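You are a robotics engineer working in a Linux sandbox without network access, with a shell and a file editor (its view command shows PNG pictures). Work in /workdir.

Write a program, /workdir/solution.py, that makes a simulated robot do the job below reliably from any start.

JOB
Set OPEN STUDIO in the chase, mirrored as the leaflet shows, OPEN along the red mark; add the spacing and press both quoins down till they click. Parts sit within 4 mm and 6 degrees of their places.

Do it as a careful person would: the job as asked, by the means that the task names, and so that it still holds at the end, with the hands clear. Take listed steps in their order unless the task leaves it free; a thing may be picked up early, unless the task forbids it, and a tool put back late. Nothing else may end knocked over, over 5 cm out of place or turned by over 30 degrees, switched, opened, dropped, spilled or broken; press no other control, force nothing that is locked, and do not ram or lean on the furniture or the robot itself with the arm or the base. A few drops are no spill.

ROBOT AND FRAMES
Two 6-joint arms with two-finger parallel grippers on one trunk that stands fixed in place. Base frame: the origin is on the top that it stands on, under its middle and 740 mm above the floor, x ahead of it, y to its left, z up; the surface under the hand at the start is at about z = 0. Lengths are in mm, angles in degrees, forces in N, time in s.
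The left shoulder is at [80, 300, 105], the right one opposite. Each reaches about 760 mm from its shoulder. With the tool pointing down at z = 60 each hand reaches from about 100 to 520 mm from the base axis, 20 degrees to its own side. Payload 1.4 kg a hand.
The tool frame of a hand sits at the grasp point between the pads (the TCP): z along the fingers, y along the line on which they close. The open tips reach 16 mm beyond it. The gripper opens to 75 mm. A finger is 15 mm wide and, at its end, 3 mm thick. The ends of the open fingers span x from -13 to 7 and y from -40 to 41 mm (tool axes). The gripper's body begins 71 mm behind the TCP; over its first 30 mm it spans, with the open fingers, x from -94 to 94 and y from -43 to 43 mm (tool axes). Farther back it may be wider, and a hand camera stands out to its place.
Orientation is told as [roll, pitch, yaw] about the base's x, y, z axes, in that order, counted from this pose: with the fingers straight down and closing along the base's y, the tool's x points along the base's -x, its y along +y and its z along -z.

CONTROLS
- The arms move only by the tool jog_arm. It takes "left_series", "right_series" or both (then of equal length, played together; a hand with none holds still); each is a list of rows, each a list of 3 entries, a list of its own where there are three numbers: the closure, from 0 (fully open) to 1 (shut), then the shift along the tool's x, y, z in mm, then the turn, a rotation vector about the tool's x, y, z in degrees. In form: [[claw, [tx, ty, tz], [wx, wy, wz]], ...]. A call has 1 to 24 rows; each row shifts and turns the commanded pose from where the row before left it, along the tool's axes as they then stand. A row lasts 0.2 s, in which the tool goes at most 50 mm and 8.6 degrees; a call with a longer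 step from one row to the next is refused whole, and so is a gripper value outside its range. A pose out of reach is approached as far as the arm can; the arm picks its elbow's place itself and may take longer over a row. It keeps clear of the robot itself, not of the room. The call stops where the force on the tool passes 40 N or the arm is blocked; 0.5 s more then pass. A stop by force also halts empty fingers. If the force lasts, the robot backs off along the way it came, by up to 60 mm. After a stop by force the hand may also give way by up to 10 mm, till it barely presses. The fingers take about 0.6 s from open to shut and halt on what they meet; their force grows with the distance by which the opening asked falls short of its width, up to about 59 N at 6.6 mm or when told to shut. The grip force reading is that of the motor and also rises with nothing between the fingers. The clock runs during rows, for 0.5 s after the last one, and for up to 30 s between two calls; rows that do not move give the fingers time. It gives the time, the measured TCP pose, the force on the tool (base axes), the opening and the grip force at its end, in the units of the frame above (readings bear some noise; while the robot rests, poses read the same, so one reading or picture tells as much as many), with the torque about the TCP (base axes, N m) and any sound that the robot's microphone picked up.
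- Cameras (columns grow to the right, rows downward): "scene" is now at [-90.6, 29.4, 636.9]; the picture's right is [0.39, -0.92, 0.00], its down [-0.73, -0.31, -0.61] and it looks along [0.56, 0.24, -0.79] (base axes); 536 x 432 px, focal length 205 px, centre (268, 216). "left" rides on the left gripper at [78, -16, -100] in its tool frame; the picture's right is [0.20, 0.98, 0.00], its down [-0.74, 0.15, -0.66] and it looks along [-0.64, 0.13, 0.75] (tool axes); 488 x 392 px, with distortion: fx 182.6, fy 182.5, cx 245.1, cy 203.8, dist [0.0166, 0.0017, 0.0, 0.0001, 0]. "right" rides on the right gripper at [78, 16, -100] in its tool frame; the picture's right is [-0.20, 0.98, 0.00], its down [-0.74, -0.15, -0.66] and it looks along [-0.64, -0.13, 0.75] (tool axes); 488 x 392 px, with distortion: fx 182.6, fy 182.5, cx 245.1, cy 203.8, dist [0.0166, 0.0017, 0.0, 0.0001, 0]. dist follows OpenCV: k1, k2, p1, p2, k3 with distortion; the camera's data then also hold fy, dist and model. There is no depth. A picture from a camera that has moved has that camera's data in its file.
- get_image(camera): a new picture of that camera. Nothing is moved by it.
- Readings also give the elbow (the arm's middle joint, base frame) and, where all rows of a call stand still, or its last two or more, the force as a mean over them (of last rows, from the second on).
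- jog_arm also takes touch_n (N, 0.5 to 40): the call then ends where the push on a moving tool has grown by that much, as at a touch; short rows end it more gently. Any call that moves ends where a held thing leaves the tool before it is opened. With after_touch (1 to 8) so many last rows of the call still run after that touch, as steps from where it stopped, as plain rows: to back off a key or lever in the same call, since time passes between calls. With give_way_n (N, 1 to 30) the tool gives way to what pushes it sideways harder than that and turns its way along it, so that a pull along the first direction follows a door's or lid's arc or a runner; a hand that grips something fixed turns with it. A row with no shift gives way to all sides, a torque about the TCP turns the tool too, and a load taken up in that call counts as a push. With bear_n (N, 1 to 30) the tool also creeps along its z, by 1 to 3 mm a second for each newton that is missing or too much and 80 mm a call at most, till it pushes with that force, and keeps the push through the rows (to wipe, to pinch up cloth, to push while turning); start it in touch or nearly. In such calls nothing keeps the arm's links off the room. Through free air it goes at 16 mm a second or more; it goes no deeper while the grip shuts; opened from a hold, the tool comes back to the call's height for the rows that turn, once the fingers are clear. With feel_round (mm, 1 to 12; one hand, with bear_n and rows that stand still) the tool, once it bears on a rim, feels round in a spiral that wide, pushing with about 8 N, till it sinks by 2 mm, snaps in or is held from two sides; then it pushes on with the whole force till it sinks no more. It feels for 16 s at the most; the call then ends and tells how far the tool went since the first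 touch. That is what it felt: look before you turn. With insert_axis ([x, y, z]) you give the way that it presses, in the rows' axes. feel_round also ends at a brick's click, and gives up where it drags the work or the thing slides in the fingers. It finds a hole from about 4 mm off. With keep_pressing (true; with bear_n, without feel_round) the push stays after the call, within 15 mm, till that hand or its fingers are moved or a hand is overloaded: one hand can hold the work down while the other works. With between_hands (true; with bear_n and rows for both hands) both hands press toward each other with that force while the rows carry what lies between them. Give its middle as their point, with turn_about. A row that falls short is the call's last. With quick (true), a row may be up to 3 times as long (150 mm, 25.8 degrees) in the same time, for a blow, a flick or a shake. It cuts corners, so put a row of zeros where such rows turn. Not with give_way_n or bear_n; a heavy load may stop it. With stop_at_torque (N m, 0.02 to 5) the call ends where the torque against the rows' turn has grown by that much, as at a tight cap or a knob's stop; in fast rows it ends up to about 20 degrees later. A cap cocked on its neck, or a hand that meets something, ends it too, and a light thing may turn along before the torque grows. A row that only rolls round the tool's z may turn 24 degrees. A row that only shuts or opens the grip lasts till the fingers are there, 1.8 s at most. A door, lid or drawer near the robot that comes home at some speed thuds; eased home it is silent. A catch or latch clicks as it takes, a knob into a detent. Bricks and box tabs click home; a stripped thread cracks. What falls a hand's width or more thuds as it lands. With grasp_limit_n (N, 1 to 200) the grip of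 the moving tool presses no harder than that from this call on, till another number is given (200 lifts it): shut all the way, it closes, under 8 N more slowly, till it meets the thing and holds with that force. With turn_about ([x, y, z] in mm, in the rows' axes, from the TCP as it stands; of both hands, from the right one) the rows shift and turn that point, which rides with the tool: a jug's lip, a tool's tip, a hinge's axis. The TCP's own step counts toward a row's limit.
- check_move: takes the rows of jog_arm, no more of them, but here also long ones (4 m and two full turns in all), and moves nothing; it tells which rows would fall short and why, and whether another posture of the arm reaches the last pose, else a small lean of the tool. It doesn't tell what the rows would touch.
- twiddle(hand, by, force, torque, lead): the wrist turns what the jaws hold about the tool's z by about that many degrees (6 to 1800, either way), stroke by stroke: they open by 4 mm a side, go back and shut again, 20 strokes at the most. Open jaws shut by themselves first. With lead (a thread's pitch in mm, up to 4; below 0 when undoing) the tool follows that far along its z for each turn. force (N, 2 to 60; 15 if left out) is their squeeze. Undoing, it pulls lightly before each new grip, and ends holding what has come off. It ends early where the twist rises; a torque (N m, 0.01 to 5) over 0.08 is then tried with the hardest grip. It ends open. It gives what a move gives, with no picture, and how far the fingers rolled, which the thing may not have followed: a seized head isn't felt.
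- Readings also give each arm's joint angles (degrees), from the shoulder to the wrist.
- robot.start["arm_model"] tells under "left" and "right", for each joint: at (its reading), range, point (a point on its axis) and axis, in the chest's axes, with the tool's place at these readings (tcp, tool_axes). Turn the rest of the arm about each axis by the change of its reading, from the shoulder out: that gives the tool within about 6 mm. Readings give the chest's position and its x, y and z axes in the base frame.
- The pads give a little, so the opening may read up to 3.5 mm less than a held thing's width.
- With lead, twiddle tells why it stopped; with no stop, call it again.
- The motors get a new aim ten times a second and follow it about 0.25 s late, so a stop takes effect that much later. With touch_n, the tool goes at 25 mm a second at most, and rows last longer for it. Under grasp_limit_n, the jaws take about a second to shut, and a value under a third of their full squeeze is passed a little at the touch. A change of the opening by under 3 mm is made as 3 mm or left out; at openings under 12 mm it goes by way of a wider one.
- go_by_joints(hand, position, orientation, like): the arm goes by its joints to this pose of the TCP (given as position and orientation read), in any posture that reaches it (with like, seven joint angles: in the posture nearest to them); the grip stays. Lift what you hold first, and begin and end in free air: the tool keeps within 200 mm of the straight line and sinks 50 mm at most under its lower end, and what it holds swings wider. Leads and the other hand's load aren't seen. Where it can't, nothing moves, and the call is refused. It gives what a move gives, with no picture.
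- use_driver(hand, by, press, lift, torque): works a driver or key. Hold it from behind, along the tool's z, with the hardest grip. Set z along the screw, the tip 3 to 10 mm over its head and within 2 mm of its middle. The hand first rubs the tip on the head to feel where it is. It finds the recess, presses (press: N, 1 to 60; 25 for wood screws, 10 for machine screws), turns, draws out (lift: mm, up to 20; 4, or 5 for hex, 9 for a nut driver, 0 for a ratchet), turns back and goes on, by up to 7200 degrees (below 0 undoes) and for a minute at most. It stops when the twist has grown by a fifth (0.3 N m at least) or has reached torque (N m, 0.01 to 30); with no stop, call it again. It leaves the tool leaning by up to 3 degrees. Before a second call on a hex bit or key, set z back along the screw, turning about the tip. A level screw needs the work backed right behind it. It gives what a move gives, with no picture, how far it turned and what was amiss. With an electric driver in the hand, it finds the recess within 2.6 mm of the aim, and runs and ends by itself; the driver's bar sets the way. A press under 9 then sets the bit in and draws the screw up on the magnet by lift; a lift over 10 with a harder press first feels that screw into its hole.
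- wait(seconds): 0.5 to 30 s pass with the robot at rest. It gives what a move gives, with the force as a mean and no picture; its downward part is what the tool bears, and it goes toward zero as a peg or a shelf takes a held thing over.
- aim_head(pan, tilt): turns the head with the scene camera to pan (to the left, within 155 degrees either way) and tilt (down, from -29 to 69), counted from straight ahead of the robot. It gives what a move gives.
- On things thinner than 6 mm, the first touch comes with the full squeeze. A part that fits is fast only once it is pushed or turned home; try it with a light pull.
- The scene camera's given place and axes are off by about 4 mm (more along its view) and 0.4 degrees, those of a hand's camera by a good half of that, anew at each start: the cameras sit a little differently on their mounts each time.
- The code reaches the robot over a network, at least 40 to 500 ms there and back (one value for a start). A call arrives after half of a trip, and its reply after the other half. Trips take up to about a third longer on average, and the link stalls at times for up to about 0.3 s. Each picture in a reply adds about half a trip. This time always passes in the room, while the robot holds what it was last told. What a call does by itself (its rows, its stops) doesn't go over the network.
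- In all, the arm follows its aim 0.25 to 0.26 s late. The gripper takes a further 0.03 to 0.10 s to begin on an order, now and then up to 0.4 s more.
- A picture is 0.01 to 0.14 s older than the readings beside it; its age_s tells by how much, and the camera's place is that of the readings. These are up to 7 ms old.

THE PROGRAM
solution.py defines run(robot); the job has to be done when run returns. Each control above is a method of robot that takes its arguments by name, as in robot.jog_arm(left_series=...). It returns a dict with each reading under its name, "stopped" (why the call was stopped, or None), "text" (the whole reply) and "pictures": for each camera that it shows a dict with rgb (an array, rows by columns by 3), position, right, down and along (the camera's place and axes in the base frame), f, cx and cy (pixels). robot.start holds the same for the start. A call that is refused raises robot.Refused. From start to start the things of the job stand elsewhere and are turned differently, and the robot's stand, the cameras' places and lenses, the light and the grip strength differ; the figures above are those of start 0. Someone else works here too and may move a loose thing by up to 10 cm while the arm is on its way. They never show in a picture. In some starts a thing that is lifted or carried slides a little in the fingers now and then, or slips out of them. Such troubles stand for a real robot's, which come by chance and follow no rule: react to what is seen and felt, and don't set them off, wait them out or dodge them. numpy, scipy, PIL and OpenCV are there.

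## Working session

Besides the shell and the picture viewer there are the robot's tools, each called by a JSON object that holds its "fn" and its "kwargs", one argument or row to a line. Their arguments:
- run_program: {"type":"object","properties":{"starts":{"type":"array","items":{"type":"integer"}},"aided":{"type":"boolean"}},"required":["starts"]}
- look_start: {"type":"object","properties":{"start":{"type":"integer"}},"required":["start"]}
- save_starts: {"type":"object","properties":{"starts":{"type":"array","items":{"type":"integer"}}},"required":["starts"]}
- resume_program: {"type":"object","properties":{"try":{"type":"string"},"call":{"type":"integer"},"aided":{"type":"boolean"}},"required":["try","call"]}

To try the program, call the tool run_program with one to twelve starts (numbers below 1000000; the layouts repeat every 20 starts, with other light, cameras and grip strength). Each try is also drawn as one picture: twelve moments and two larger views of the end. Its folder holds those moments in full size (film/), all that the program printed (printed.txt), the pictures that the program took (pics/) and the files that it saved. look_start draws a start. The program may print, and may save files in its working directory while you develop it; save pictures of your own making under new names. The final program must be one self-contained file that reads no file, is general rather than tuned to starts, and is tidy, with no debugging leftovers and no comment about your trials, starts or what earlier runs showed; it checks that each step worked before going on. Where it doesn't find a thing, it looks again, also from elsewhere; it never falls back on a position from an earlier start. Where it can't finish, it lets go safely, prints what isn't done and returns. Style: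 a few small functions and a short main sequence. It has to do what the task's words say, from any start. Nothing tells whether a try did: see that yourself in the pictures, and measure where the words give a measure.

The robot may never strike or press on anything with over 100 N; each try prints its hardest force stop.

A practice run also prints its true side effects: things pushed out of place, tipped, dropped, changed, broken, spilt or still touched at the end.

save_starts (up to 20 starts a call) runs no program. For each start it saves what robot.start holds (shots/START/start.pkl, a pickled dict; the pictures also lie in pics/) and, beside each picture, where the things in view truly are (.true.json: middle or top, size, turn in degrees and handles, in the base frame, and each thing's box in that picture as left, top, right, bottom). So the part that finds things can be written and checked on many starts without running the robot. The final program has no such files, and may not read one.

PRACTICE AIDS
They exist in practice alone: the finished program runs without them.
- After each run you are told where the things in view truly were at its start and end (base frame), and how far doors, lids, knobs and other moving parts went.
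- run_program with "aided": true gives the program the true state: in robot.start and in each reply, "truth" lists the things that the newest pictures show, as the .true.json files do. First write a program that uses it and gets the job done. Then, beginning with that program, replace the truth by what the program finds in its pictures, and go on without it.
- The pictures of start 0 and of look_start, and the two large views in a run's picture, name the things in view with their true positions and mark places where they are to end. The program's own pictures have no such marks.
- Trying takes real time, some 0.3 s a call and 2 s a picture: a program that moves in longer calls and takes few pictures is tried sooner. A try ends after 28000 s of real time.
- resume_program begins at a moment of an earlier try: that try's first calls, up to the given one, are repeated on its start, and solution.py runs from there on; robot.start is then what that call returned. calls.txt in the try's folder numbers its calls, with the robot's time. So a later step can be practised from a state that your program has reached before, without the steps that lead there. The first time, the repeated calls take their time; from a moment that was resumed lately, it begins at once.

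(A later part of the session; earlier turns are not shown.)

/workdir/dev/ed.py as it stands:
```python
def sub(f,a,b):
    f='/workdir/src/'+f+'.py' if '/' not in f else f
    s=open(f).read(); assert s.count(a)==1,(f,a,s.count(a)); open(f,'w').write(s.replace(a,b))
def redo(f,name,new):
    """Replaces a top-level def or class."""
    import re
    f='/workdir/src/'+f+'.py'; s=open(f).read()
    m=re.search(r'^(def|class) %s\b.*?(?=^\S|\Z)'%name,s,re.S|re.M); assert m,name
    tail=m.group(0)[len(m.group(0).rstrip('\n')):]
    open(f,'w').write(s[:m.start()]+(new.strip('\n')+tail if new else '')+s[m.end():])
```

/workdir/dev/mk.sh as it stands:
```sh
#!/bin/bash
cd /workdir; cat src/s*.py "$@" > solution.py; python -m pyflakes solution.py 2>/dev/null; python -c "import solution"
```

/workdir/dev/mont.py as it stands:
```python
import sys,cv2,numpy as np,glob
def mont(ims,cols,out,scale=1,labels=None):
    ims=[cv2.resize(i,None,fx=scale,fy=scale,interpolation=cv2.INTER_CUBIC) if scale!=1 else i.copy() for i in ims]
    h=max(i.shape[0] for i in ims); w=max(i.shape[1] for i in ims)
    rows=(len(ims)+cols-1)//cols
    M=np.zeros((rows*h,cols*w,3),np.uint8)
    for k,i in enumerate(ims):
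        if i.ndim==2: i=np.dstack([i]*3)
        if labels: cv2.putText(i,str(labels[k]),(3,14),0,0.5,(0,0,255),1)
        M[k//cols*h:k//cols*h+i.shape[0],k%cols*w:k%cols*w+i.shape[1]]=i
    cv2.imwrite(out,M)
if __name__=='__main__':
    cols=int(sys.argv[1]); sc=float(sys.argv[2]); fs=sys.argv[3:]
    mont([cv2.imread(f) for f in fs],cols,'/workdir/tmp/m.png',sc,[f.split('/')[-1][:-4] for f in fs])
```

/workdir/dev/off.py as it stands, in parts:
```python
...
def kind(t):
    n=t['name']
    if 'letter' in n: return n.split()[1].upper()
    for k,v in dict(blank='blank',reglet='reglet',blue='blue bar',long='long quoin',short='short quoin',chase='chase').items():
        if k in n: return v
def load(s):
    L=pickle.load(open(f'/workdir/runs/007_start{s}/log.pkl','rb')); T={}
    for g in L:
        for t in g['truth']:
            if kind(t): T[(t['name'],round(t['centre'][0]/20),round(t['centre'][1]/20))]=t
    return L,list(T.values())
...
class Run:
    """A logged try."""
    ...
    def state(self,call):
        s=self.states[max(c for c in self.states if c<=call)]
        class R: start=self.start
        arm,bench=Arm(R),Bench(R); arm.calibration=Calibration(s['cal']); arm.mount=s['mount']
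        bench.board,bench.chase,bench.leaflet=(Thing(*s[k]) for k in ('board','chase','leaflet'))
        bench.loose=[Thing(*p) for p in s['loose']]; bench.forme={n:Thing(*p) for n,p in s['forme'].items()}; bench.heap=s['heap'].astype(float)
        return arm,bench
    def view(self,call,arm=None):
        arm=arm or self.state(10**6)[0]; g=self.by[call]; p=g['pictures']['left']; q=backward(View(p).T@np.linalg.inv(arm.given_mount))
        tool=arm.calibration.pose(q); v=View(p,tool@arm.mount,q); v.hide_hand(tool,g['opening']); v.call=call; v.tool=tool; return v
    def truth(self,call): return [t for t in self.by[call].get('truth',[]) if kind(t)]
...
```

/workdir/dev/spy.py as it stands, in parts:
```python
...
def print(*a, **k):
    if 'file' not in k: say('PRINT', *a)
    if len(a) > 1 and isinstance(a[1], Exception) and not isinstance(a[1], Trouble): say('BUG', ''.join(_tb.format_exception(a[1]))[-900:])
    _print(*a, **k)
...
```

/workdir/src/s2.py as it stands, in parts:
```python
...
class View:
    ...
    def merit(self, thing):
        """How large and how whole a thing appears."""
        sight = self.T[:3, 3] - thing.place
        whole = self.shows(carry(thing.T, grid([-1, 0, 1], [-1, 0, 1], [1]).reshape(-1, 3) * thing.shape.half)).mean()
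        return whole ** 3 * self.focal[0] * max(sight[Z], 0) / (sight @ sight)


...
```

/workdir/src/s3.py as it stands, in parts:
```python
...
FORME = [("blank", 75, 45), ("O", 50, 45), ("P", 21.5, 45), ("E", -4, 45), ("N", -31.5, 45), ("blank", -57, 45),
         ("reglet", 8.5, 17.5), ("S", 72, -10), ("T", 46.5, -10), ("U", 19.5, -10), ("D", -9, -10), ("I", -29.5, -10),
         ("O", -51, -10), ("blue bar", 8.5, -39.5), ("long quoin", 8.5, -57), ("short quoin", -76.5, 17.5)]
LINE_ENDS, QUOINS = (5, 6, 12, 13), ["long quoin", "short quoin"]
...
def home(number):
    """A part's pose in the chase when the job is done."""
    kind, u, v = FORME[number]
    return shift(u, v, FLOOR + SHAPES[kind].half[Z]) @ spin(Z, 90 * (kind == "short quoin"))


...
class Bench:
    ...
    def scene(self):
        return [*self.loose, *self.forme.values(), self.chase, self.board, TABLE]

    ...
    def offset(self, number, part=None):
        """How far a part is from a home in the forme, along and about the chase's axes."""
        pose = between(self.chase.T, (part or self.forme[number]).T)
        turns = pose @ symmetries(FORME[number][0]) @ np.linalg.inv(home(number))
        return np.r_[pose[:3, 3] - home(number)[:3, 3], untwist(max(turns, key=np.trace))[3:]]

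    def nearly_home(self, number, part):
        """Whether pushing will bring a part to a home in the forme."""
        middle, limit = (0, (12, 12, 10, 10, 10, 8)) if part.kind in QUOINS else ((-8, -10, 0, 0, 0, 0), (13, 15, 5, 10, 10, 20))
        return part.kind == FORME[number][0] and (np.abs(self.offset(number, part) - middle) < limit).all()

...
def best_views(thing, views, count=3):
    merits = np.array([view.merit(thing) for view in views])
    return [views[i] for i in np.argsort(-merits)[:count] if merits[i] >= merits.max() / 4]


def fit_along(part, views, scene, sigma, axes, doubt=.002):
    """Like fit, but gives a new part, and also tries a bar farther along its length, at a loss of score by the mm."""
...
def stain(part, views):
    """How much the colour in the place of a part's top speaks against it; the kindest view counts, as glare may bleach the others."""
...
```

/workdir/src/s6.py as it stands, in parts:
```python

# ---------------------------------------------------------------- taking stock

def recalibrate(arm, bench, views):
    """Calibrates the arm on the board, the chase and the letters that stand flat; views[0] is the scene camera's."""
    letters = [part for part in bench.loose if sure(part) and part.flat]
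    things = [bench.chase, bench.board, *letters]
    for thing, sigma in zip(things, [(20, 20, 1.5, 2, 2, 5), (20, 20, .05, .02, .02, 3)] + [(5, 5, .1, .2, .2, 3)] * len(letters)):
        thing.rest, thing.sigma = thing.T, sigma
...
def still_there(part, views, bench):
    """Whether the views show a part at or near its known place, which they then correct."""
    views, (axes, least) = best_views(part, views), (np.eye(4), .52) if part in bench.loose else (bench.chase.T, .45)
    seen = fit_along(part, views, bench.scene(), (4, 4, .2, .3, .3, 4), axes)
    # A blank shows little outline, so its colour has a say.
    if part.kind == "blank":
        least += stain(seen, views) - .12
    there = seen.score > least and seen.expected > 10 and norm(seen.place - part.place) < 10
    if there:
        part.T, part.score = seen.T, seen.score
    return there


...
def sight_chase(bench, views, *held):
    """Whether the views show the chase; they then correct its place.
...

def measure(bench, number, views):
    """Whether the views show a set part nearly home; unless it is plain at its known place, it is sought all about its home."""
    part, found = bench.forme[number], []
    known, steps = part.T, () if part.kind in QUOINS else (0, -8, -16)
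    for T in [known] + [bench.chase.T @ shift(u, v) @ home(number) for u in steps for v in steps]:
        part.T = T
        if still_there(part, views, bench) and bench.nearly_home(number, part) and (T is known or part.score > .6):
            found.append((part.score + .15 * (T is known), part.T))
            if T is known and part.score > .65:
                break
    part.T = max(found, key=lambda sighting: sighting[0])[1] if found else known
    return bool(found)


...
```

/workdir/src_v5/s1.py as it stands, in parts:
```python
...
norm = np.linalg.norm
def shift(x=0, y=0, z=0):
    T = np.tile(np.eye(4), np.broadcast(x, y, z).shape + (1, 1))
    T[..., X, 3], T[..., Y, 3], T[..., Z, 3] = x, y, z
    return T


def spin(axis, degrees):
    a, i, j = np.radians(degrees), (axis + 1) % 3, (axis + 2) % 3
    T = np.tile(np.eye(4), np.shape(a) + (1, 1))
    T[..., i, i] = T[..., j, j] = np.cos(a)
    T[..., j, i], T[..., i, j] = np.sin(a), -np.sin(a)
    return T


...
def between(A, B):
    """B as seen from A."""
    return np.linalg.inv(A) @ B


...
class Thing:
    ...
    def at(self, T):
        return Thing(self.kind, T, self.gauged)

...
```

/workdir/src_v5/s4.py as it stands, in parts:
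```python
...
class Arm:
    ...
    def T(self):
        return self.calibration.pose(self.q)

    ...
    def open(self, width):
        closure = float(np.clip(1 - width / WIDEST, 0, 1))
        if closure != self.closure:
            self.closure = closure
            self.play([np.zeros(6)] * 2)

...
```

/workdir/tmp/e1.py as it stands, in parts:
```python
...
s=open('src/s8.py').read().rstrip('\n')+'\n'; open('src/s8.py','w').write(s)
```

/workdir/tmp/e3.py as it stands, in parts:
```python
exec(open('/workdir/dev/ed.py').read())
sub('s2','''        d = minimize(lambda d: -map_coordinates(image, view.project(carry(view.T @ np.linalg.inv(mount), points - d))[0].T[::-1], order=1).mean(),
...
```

```bash
cd /workdir; cat > tmp/r9.py <<'E'
exec(open('dev/off.py').read())
rows=pickle.load(open('tmp/r8.pkl','rb'))
bad=[x for x in rows if (x[7] and x[8]>4) or (x[9] and x[10]>4)]
good=[x for x in rows if x[9] and x[10]<2][::25]
Rs={}
for lab,xs in ('BAD',bad),('GOOD',good):
  print(lab)
  for name,c,n,k,*_ in sorted(xs):
    R=Rs.get(name) or Run(name); Rs={name:R}
    arm,bench=R.state(c); v=R.view(c,arm); sight_chase(bench,[v]); p=bench.forme[n]; T0=p.T
    ch=[t for t in R.truth(c) if kind(t)=='chase']; C=shift(*ch[0]['centre'])@spin(Z,ch[0]['yaw'])
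    if C[:3,0]@bench.chase.T[:3,0]<0: C=C@spin(Z,180)
    tr=min([between(C,shift(*t['centre']))[:2,3]-home(n)[:2,3] for t in R.truth(c) if kind(t)==p.kind],key=norm)
    res=[]
    for u in 0,-8,-16:
        for w in 0,-8,-16:
            p.T=bench.chase.T@shift(u,w)@home(n); s=fit_along(p,[v],bench.scene(),(4,4,.2,.3,.3,4),bench.chase.T)
            res.append((s.score,s.expected,norm(bench.offset(n,s)[:2]-tr),stain(s,[v]) if k=='blank' else 0))
    res=np.array(res); f=res[res[:,2]>4]; t=res[res[:,2]<=4]
    d=lambda r:'s%.2f e%3.0f st%.2f'%tuple(r[r[:,0].argmax()][[0,1,3]]) if len(r) else '-'
    print(name,c,'%-8s'%k,'merit %.2f'%v.merit(p.at(T0)),'false:',d(f),' true:',d(t))
E
time python tmp/r9.py; sed -n '/^def stain/,/^def /p' src/s3.py
```

```text
BAD
023_start11 676 blank    merit 0.82 false: s0.62 e 41 st0.20  true: s0.57 e 56 st0.00
023_start11 1019 D        merit 0.05 false: s0.75 e 35 st0.00  true: s0.82 e 38 st0.00
023_start11 1129 blank    merit 0.03 false: s0.67 e 11 st0.09  true: s0.68 e  8 st0.00
023_start23 590 blank    merit 0.40 false: s0.41 e 33 st0.20  true: s0.50 e 26 st0.01
023_start23 1109 S        merit 0.00 false: s0.59 e 30 st0.00  true: s0.60 e 27 st0.00
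023_start23 1109 T        merit 0.02 false: s0.67 e 47 st0.00  true: s0.81 e 41 st0.00
023_start23 1127 blank    merit 0.02 false: s0.60 e 44 st0.20  true: s0.72 e 28 st0.00
023_start23 1130 blank    merit 0.00 false: s0.64 e 15 st0.00  true: s0.00 e  2 st0.00
023_start23 1229 blank    merit 0.79 false: s0.57 e 58 st0.00  true: s0.58 e 52 st0.00
023_start23 1301 E        merit 0.00 false: s0.74 e 17 st0.00  true: s0.00 e  2 st0.00
023_start23 1320 E        merit 0.00 false: s0.71 e 32 st0.00  true: s0.67 e 12 st0.00
023_start34 707 blank    merit 0.26 false: s0.48 e 69 st0.00  true: s0.48 e 27 st0.00
023_start34 1262 I        merit 0.19 false: s0.60 e 44 st0.00  true: s0.77 e 49 st0.00
023_start34 1265 blank    merit 0.05 false: s0.60 e 13 st0.00  true: s0.26 e  6 st0.00
023_start34 1277 blank    merit 0.03 false: s0.50 e 10 st0.12  true: s0.71 e 14 st0.00
023_start34 1280 blank    merit 0.00 false: s0.59 e 29 st0.20  true: s0.63 e 10 st0.00
024_start28 541 O        merit 0.00 false: s0.79 e 17 st0.00  true: s0.00 e  2 st0.00
024_start28 541 reglet   merit 0.03 false: s0.49 e 67 st0.00  true: -
024_start28 562 P        merit 0.00 false: s0.75 e 18 st0.00  true: s0.57 e 15 st0.00
024_start28 562 blank    merit 0.03 false: s0.67 e 14 st0.08  true: s0.72 e 21 st0.00
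024_start28 932 blank    merit 0.03 false: s0.70 e 11 st0.20  true: s0.64 e  8 st0.00
024_start28 962 blank    merit 0.82 false: s0.55 e 26 st0.00  true: s0.84 e 37 st0.00
024_start28 1032 reglet   merit 0.30 false: s0.71 e 75 st0.00  true: -
024_start28 1112 reglet   merit 1.06 false: s0.70 e 20 st0.00  true: s0.70 e 93 st0.00
024_start28 1349 O        merit 0.00 false: s0.73 e 11 st0.00  true: s0.00 e  2 st0.00
024_start28 1349 reglet   merit 0.03 false: s0.66 e 13 st0.00  true: s0.58 e 45 st0.00
024_start28 1349 U        merit 0.00 false: s0.64 e 21 st0.00  true: s0.73 e 17 st0.00
024_start28 1386 O        merit 0.19 false: s0.54 e 90 st0.00  true: s0.57 e 75 st0.00
024_start28 1386 blank    merit 0.08 false: s0.64 e 45 st0.00  true: s0.78 e 36 st0.00
024_start28 1386 reglet   merit 0.26 false: s0.56 e 82 st0.00  true: s0.79 e128 st0.00
024_start28 1393 reglet   merit 0.32 false: s0.81 e 18 st0.00  true: s0.54 e144 st0.00
024_start32 345 blank    merit 0.02 false: s0.78 e 39 st0.20  true: s0.77 e 29 st0.04
024_start32 345 P        merit 0.02 false: s0.54 e 36 st0.00  true: s0.87 e 41 st0.00
024_start32 748 O        merit 0.00 false: s0.51 e 63 st0.00  true: s0.00 e  2 st0.00
024_start32 748 P        merit 0.00 false: s0.54 e 61 st0.00  true: s0.00 e  2 st0.00
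024_start32 748 E        merit 0.00 false: s0.67 e 16 st0.00  true: s0.42 e 10 st0.00
024_start32 748 blank    merit 0.03 false: s0.90 e 23 st0.20  true: s0.95 e 15 st0.00
024_start32 1023 blank    merit 0.01 false: s0.75 e 13 st0.20  true: s0.74 e  8 st0.00
GOOD
023_start11 463 blank    merit 0.15 false: s0.55 e 26 st0.20  true: s0.75 e 18 st0.00
023_start11 673 reglet   merit 0.20 false: s0.34 e192 st0.00  true: s0.85 e119 st0.00
023_start11 692 N        merit 0.23 false: s0.49 e165 st0.00  true: s0.83 e103 st0.00
023_start11 1003 D        merit 0.64 false: s0.56 e194 st0.00  true: s0.74 e156 st0.00
023_start11 1022 blank    merit 0.23 false: s0.60 e 89 st0.00  true: s0.79 e 42 st0.00
023_start11 1129 T        merit 1.02 false: s0.42 e103 st0.00  true: s0.68 e111 st0.00
023_start11 1227 T        merit 1.05 false: s0.46 e107 st0.00  true: s0.74 e115 st0.00
023_start11 1247 blank    merit 0.90 false: s0.34 e 43 st0.00  true: s0.82 e 38 st0.00
023_start11 1472 E        merit 0.99 false: s0.43 e130 st0.00  true: s0.83 e139 st0.00
023_start23 1029 N        merit 0.66 false: s0.45 e188 st0.00  true: s0.87 e169 st0.00
023_start23 1109 U        merit 0.02 false: s0.47 e 59 st0.00  true: s0.67 e 51 st0.00
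023_start23 1130 O        merit 0.21 false: s0.49 e 81 st0.00  true: s0.84 e120 st0.00
023_start23 1229 T        merit 1.06 false: s0.44 e 98 st0.00  true: s0.79 e103 st0.00
023_start23 1269 S        merit 1.00 false: s0.36 e120 st0.00  true: s0.91 e110 st0.00
023_start23 1320 U        merit 0.73 false: s0.46 e128 st0.00  true: s0.84 e129 st0.00
023_start34 756 P        merit 1.08 false: s0.33 e105 st0.00  true: s0.80 e126 st0.00
023_start34 1138 U        merit 1.08 false: s0.47 e140 st0.00  true: s0.76 e144 st0.00
023_start34 1211 reglet   merit 0.73 false: s0.69 e 20 st0.00  true: s0.86 e 67 st0.00
023_start34 1265 reglet   merit 0.20 false: s0.18 e 31 st0.00  true: s0.86 e 45 st0.00
023_start34 1280 O        merit 0.83 false: s0.37 e169 st0.00  true: s0.86 e173 st0.00
023_start34 1304 U        merit 1.05 false: s0.48 e149 st0.00  true: s0.85 e142 st0.00
024_start24 610 O        merit 0.84 false: s0.53 e153 st0.00  true: s0.91 e157 st0.00
024_start24 893 blank    merit 0.94 false: s0.55 e 32 st0.20  true: s0.84 e 37 st0.00
024_start24 1351 reglet   merit 1.01 false: s0.74 e 20 st0.00  true: s0.89 e 96 st0.00
024_start24 1413 N        merit 0.36 false: s0.39 e112 st0.00  true: s0.81 e121 st0.00
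024_start24 1466 O        merit 0.69 false: s0.53 e 90 st0.00  true: s0.85 e125 st0.00
024_start24 1749 O        merit 0.93 false: s0.24 e176 st0.00  true: s0.79 e148 st0.00
024_start28 559 P        merit 0.53 false: s0.39 e142 st0.00  true: s0.79 e127 st0.00
024_start28 962 O        merit 0.85 false: s0.50 e103 st0.00  true: s0.86 e140 st0.00
024_start28 1035 P        merit 1.08 false: s0.33 e113 st0.00  true: s0.82 e127 st0.00
024_start28 1349 P        merit 0.07 false: s0.37 e 51 st0.00  true: s0.78 e 64 st0.00
024_start28 1366 U        merit 0.46 false: s0.52 e102 st0.00  true: s0.83 e123 st0.00
024_start28 1381 I        merit 0.97 false: s0.66 e 67 st0.00  true: s0.87 e 85 st0.00
024_start28 1541 N        merit 1.03 false: s0.31 e164 st0.00  true: s0.80 e159 st0.00
024_start32 345 N        merit 0.03 false: s0.33 e 46 st0.00  true: s0.85 e 79 st0.00
024_start32 730 reglet   merit 0.62 false: s0.29 e179 st0.00  true: s0.86 e144 st0.00
024_start32 760 P        merit 1.07 false: s0.35 e110 st0.00  true: s0.79 e127 st0.00
024_start32 1042 S        merit 0.27 false: s0.54 e 98 st0.00  true: s0.85 e 64 st0.00
024_start32 1107 T        merit 1.00 false: s0.51 e100 st0.00  true: s0.88 e106 st0.00
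024_start32 1225 S        merit 0.92 false: s0.41 e124 st0.00  true: s0.85 e118 st0.00
def stain(part, views):
    """How much the colour in the place of a part's top speaks against it; the kindest view counts, as glare may bleach the others."""
    points = carry(part.T, grid(*[np.linspace(-.7, .7, 6)] * 3).reshape(-1, 3) * part.shape.half)
    points[:, Z] = points[:, Z].max() if levelled(part.T)[1] < 10 else points[:, Z]
    hues = [(tints(sample(view.rgb, view.project(points[view.shows(points)])[0]).mean(0)) - view.grey)[1:]
            for view in views if view.shows(points).sum() >= 20]
    return min([min(np.abs(hue - np.clip(hue, *HUES[part.kind])) @ (1, 4), .2) for hue in hues], default=0)


def refit(part, views, bench):
real	0m32.529s
user	0m30.244s
sys	0m0.849s
```

```bash
cd /workdir; python - <<'E'
exec(open('dev/ed.py').read())
redo('s6','measure','''
def measure(bench, number, views):
    """Whether the views show a set part nearly home; unless it is plain at its known place, it is sought all about its home."""
    part, axes = bench.forme[number], bench.chase.T
    there, views = still_there(part, views, bench), [view for view in best_views(part, views) if view.merit(part) > .15]
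    if views and part.kind not in QUOINS and not (there and part.score > .65):
        others, steps = [thing for thing in bench.scene() if thing is not part], (0, -8, -16)
        tries = [fit_along(part.at(axes @ shift(u, v) @ home(number)), views, others, SLIDING, axes) for u in steps for v in steps]
        worth = [(seen.score - stain(seen, views)) * seen.expected / (seen.expected + 8) for seen in tries]
        if max(worth) > .6:
            there, part.T = True, tries[np.argmax(worth)].T
    return there and bench.nearly_home(number, part)
''')
sub('s6','bench.scene(), (4, 4, .2, .3, .3, 4), axes)','bench.scene(), SLIDING, axes)')
sub('s6','''taking stock

def recal''','''taking stock

# How far a part that rests on a face may have moved, along and about the axes of what it rests on.
SLIDING = (4, 4, .2, .3, .3, 4)


def recal''')
E
nohup python tmp/r8.py > tmp/r8.out 2>&1; cat tmp/r8.out
```

```text
letter 785
   old found 744 err>4 1 med 0.9
   new found 761 err>4 1 med 0.9
   stale found 716 err>4 20 med 0.9
blank 190
   old found 164 err>4 0 med 1.0
   new found 164 err>4 0 med 1.0
   stale found 133 err>4 38 med 1.4
bar 121
   old found 116 err>4 1 med 1.0
   new found 117 err>4 2 med 1.0
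   stale found 112 err>4 3 med 0.9
023_start34 1265 13 blue bar True 1.24 0.62 True 4.22 True 1.95
024_start28 1032 6 reglet True 6.31 0.64 True 11.04 True 11.07
024_start28 1386 1 O True 4.68 0.53 True 4.68 False 11.0
```

```bash
cd /workdir; cat > tmp/r10.py <<'E'
exec(open('dev/off.py').read())
for name,c0,cs in ('027_start47',671,(735,740,743)),('027_start58',790,(856,861)):
    R=Run(name)
    for c in cs:
        arm,bench=R.state(c0); v=R.view(c,arm)
        for n in range(7,13): bench.forme[n].T=bench.chase.T@home(n)
        print(name,c,sight_chase(bench,[v]),[(FORME[n][0],bool(measure(bench,n,[v])),bench.offset(n)[:2].round().tolist()) for n in range(7,13)])
R=Run('027_start47')
for c in 884,887,892:
    arm,bench=R.state(c); v=R.view(c,arm)
    print(c,sight_chase(bench,[v]),[(FORME[n][0],bool(measure(bench,n,[v])),bench.offset(n)[:2].round().tolist()) for n in sorted(bench.forme) if n>6])
E
python tmp/r10.py
```

```text
027_start47 735 True [('S', True, [-1.0, -11.0]), ('T', True, [-2.0, -14.0]), ('U', True, [-2.0, 1.0]), ('D', True, [-2.0, 1.0]), ('I', True, [-2.0, 1.0]), ('O', True, [-4.0, 1.0])]
027_start47 740 True [('S', True, [-0.0, -10.0]), ('T', True, [-1.0, -14.0]), ('U', True, [-1.0, 1.0]), ('D', True, [-1.0, 1.0]), ('I', True, [-1.0, 1.0]), ('O', True, [-3.0, 0.0])]
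027_start47 743 True [('S', True, [0.0, -11.0]), ('T', True, [-1.0, -14.0]), ('U', True, [-1.0, 0.0]), ('D', True, [-1.0, 0.0]), ('I', True, [-1.0, 0.0]), ('O', True, [-3.0, 1.0])]
027_start58 856 True [('S', True, [-0.0, -12.0]), ('T', True, [-1.0, -6.0]), ('U', True, [-2.0, 0.0]), ('D', True, [-2.0, 0.0]), ('I', True, [-2.0, 1.0]), ('O', True, [-3.0, 1.0])]
027_start58 861 True [('S', True, [1.0, -11.0]), ('T', True, [1.0, -6.0]), ('U', True, [-0.0, 0.0]), ('D', True, [-1.0, -0.0]), ('I', True, [-0.0, 0.0]), ('O', True, [-2.0, 0.0])]
884 True [('S', True, [0.0, -7.0]), ('U', True, [-19.0, -3.0]), ('D', True, [-19.0, -3.0]), ('I', True, [-1.0, -1.0]), ('O', True, [-19.0, -1.0])]
887 True [('S', True, [-0.0, -7.0]), ('U', True, [-19.0, -3.0]), ('D', True, [-19.0, -3.0]), ('I', True, [-1.0, -0.0]), ('O', True, [-19.0, -1.0])]
892 True [('S', True, [0.0, -8.0])]
```

```bash
cd /workdir; dev/mk.sh dev/spy.py
```

```text
(no output)
```

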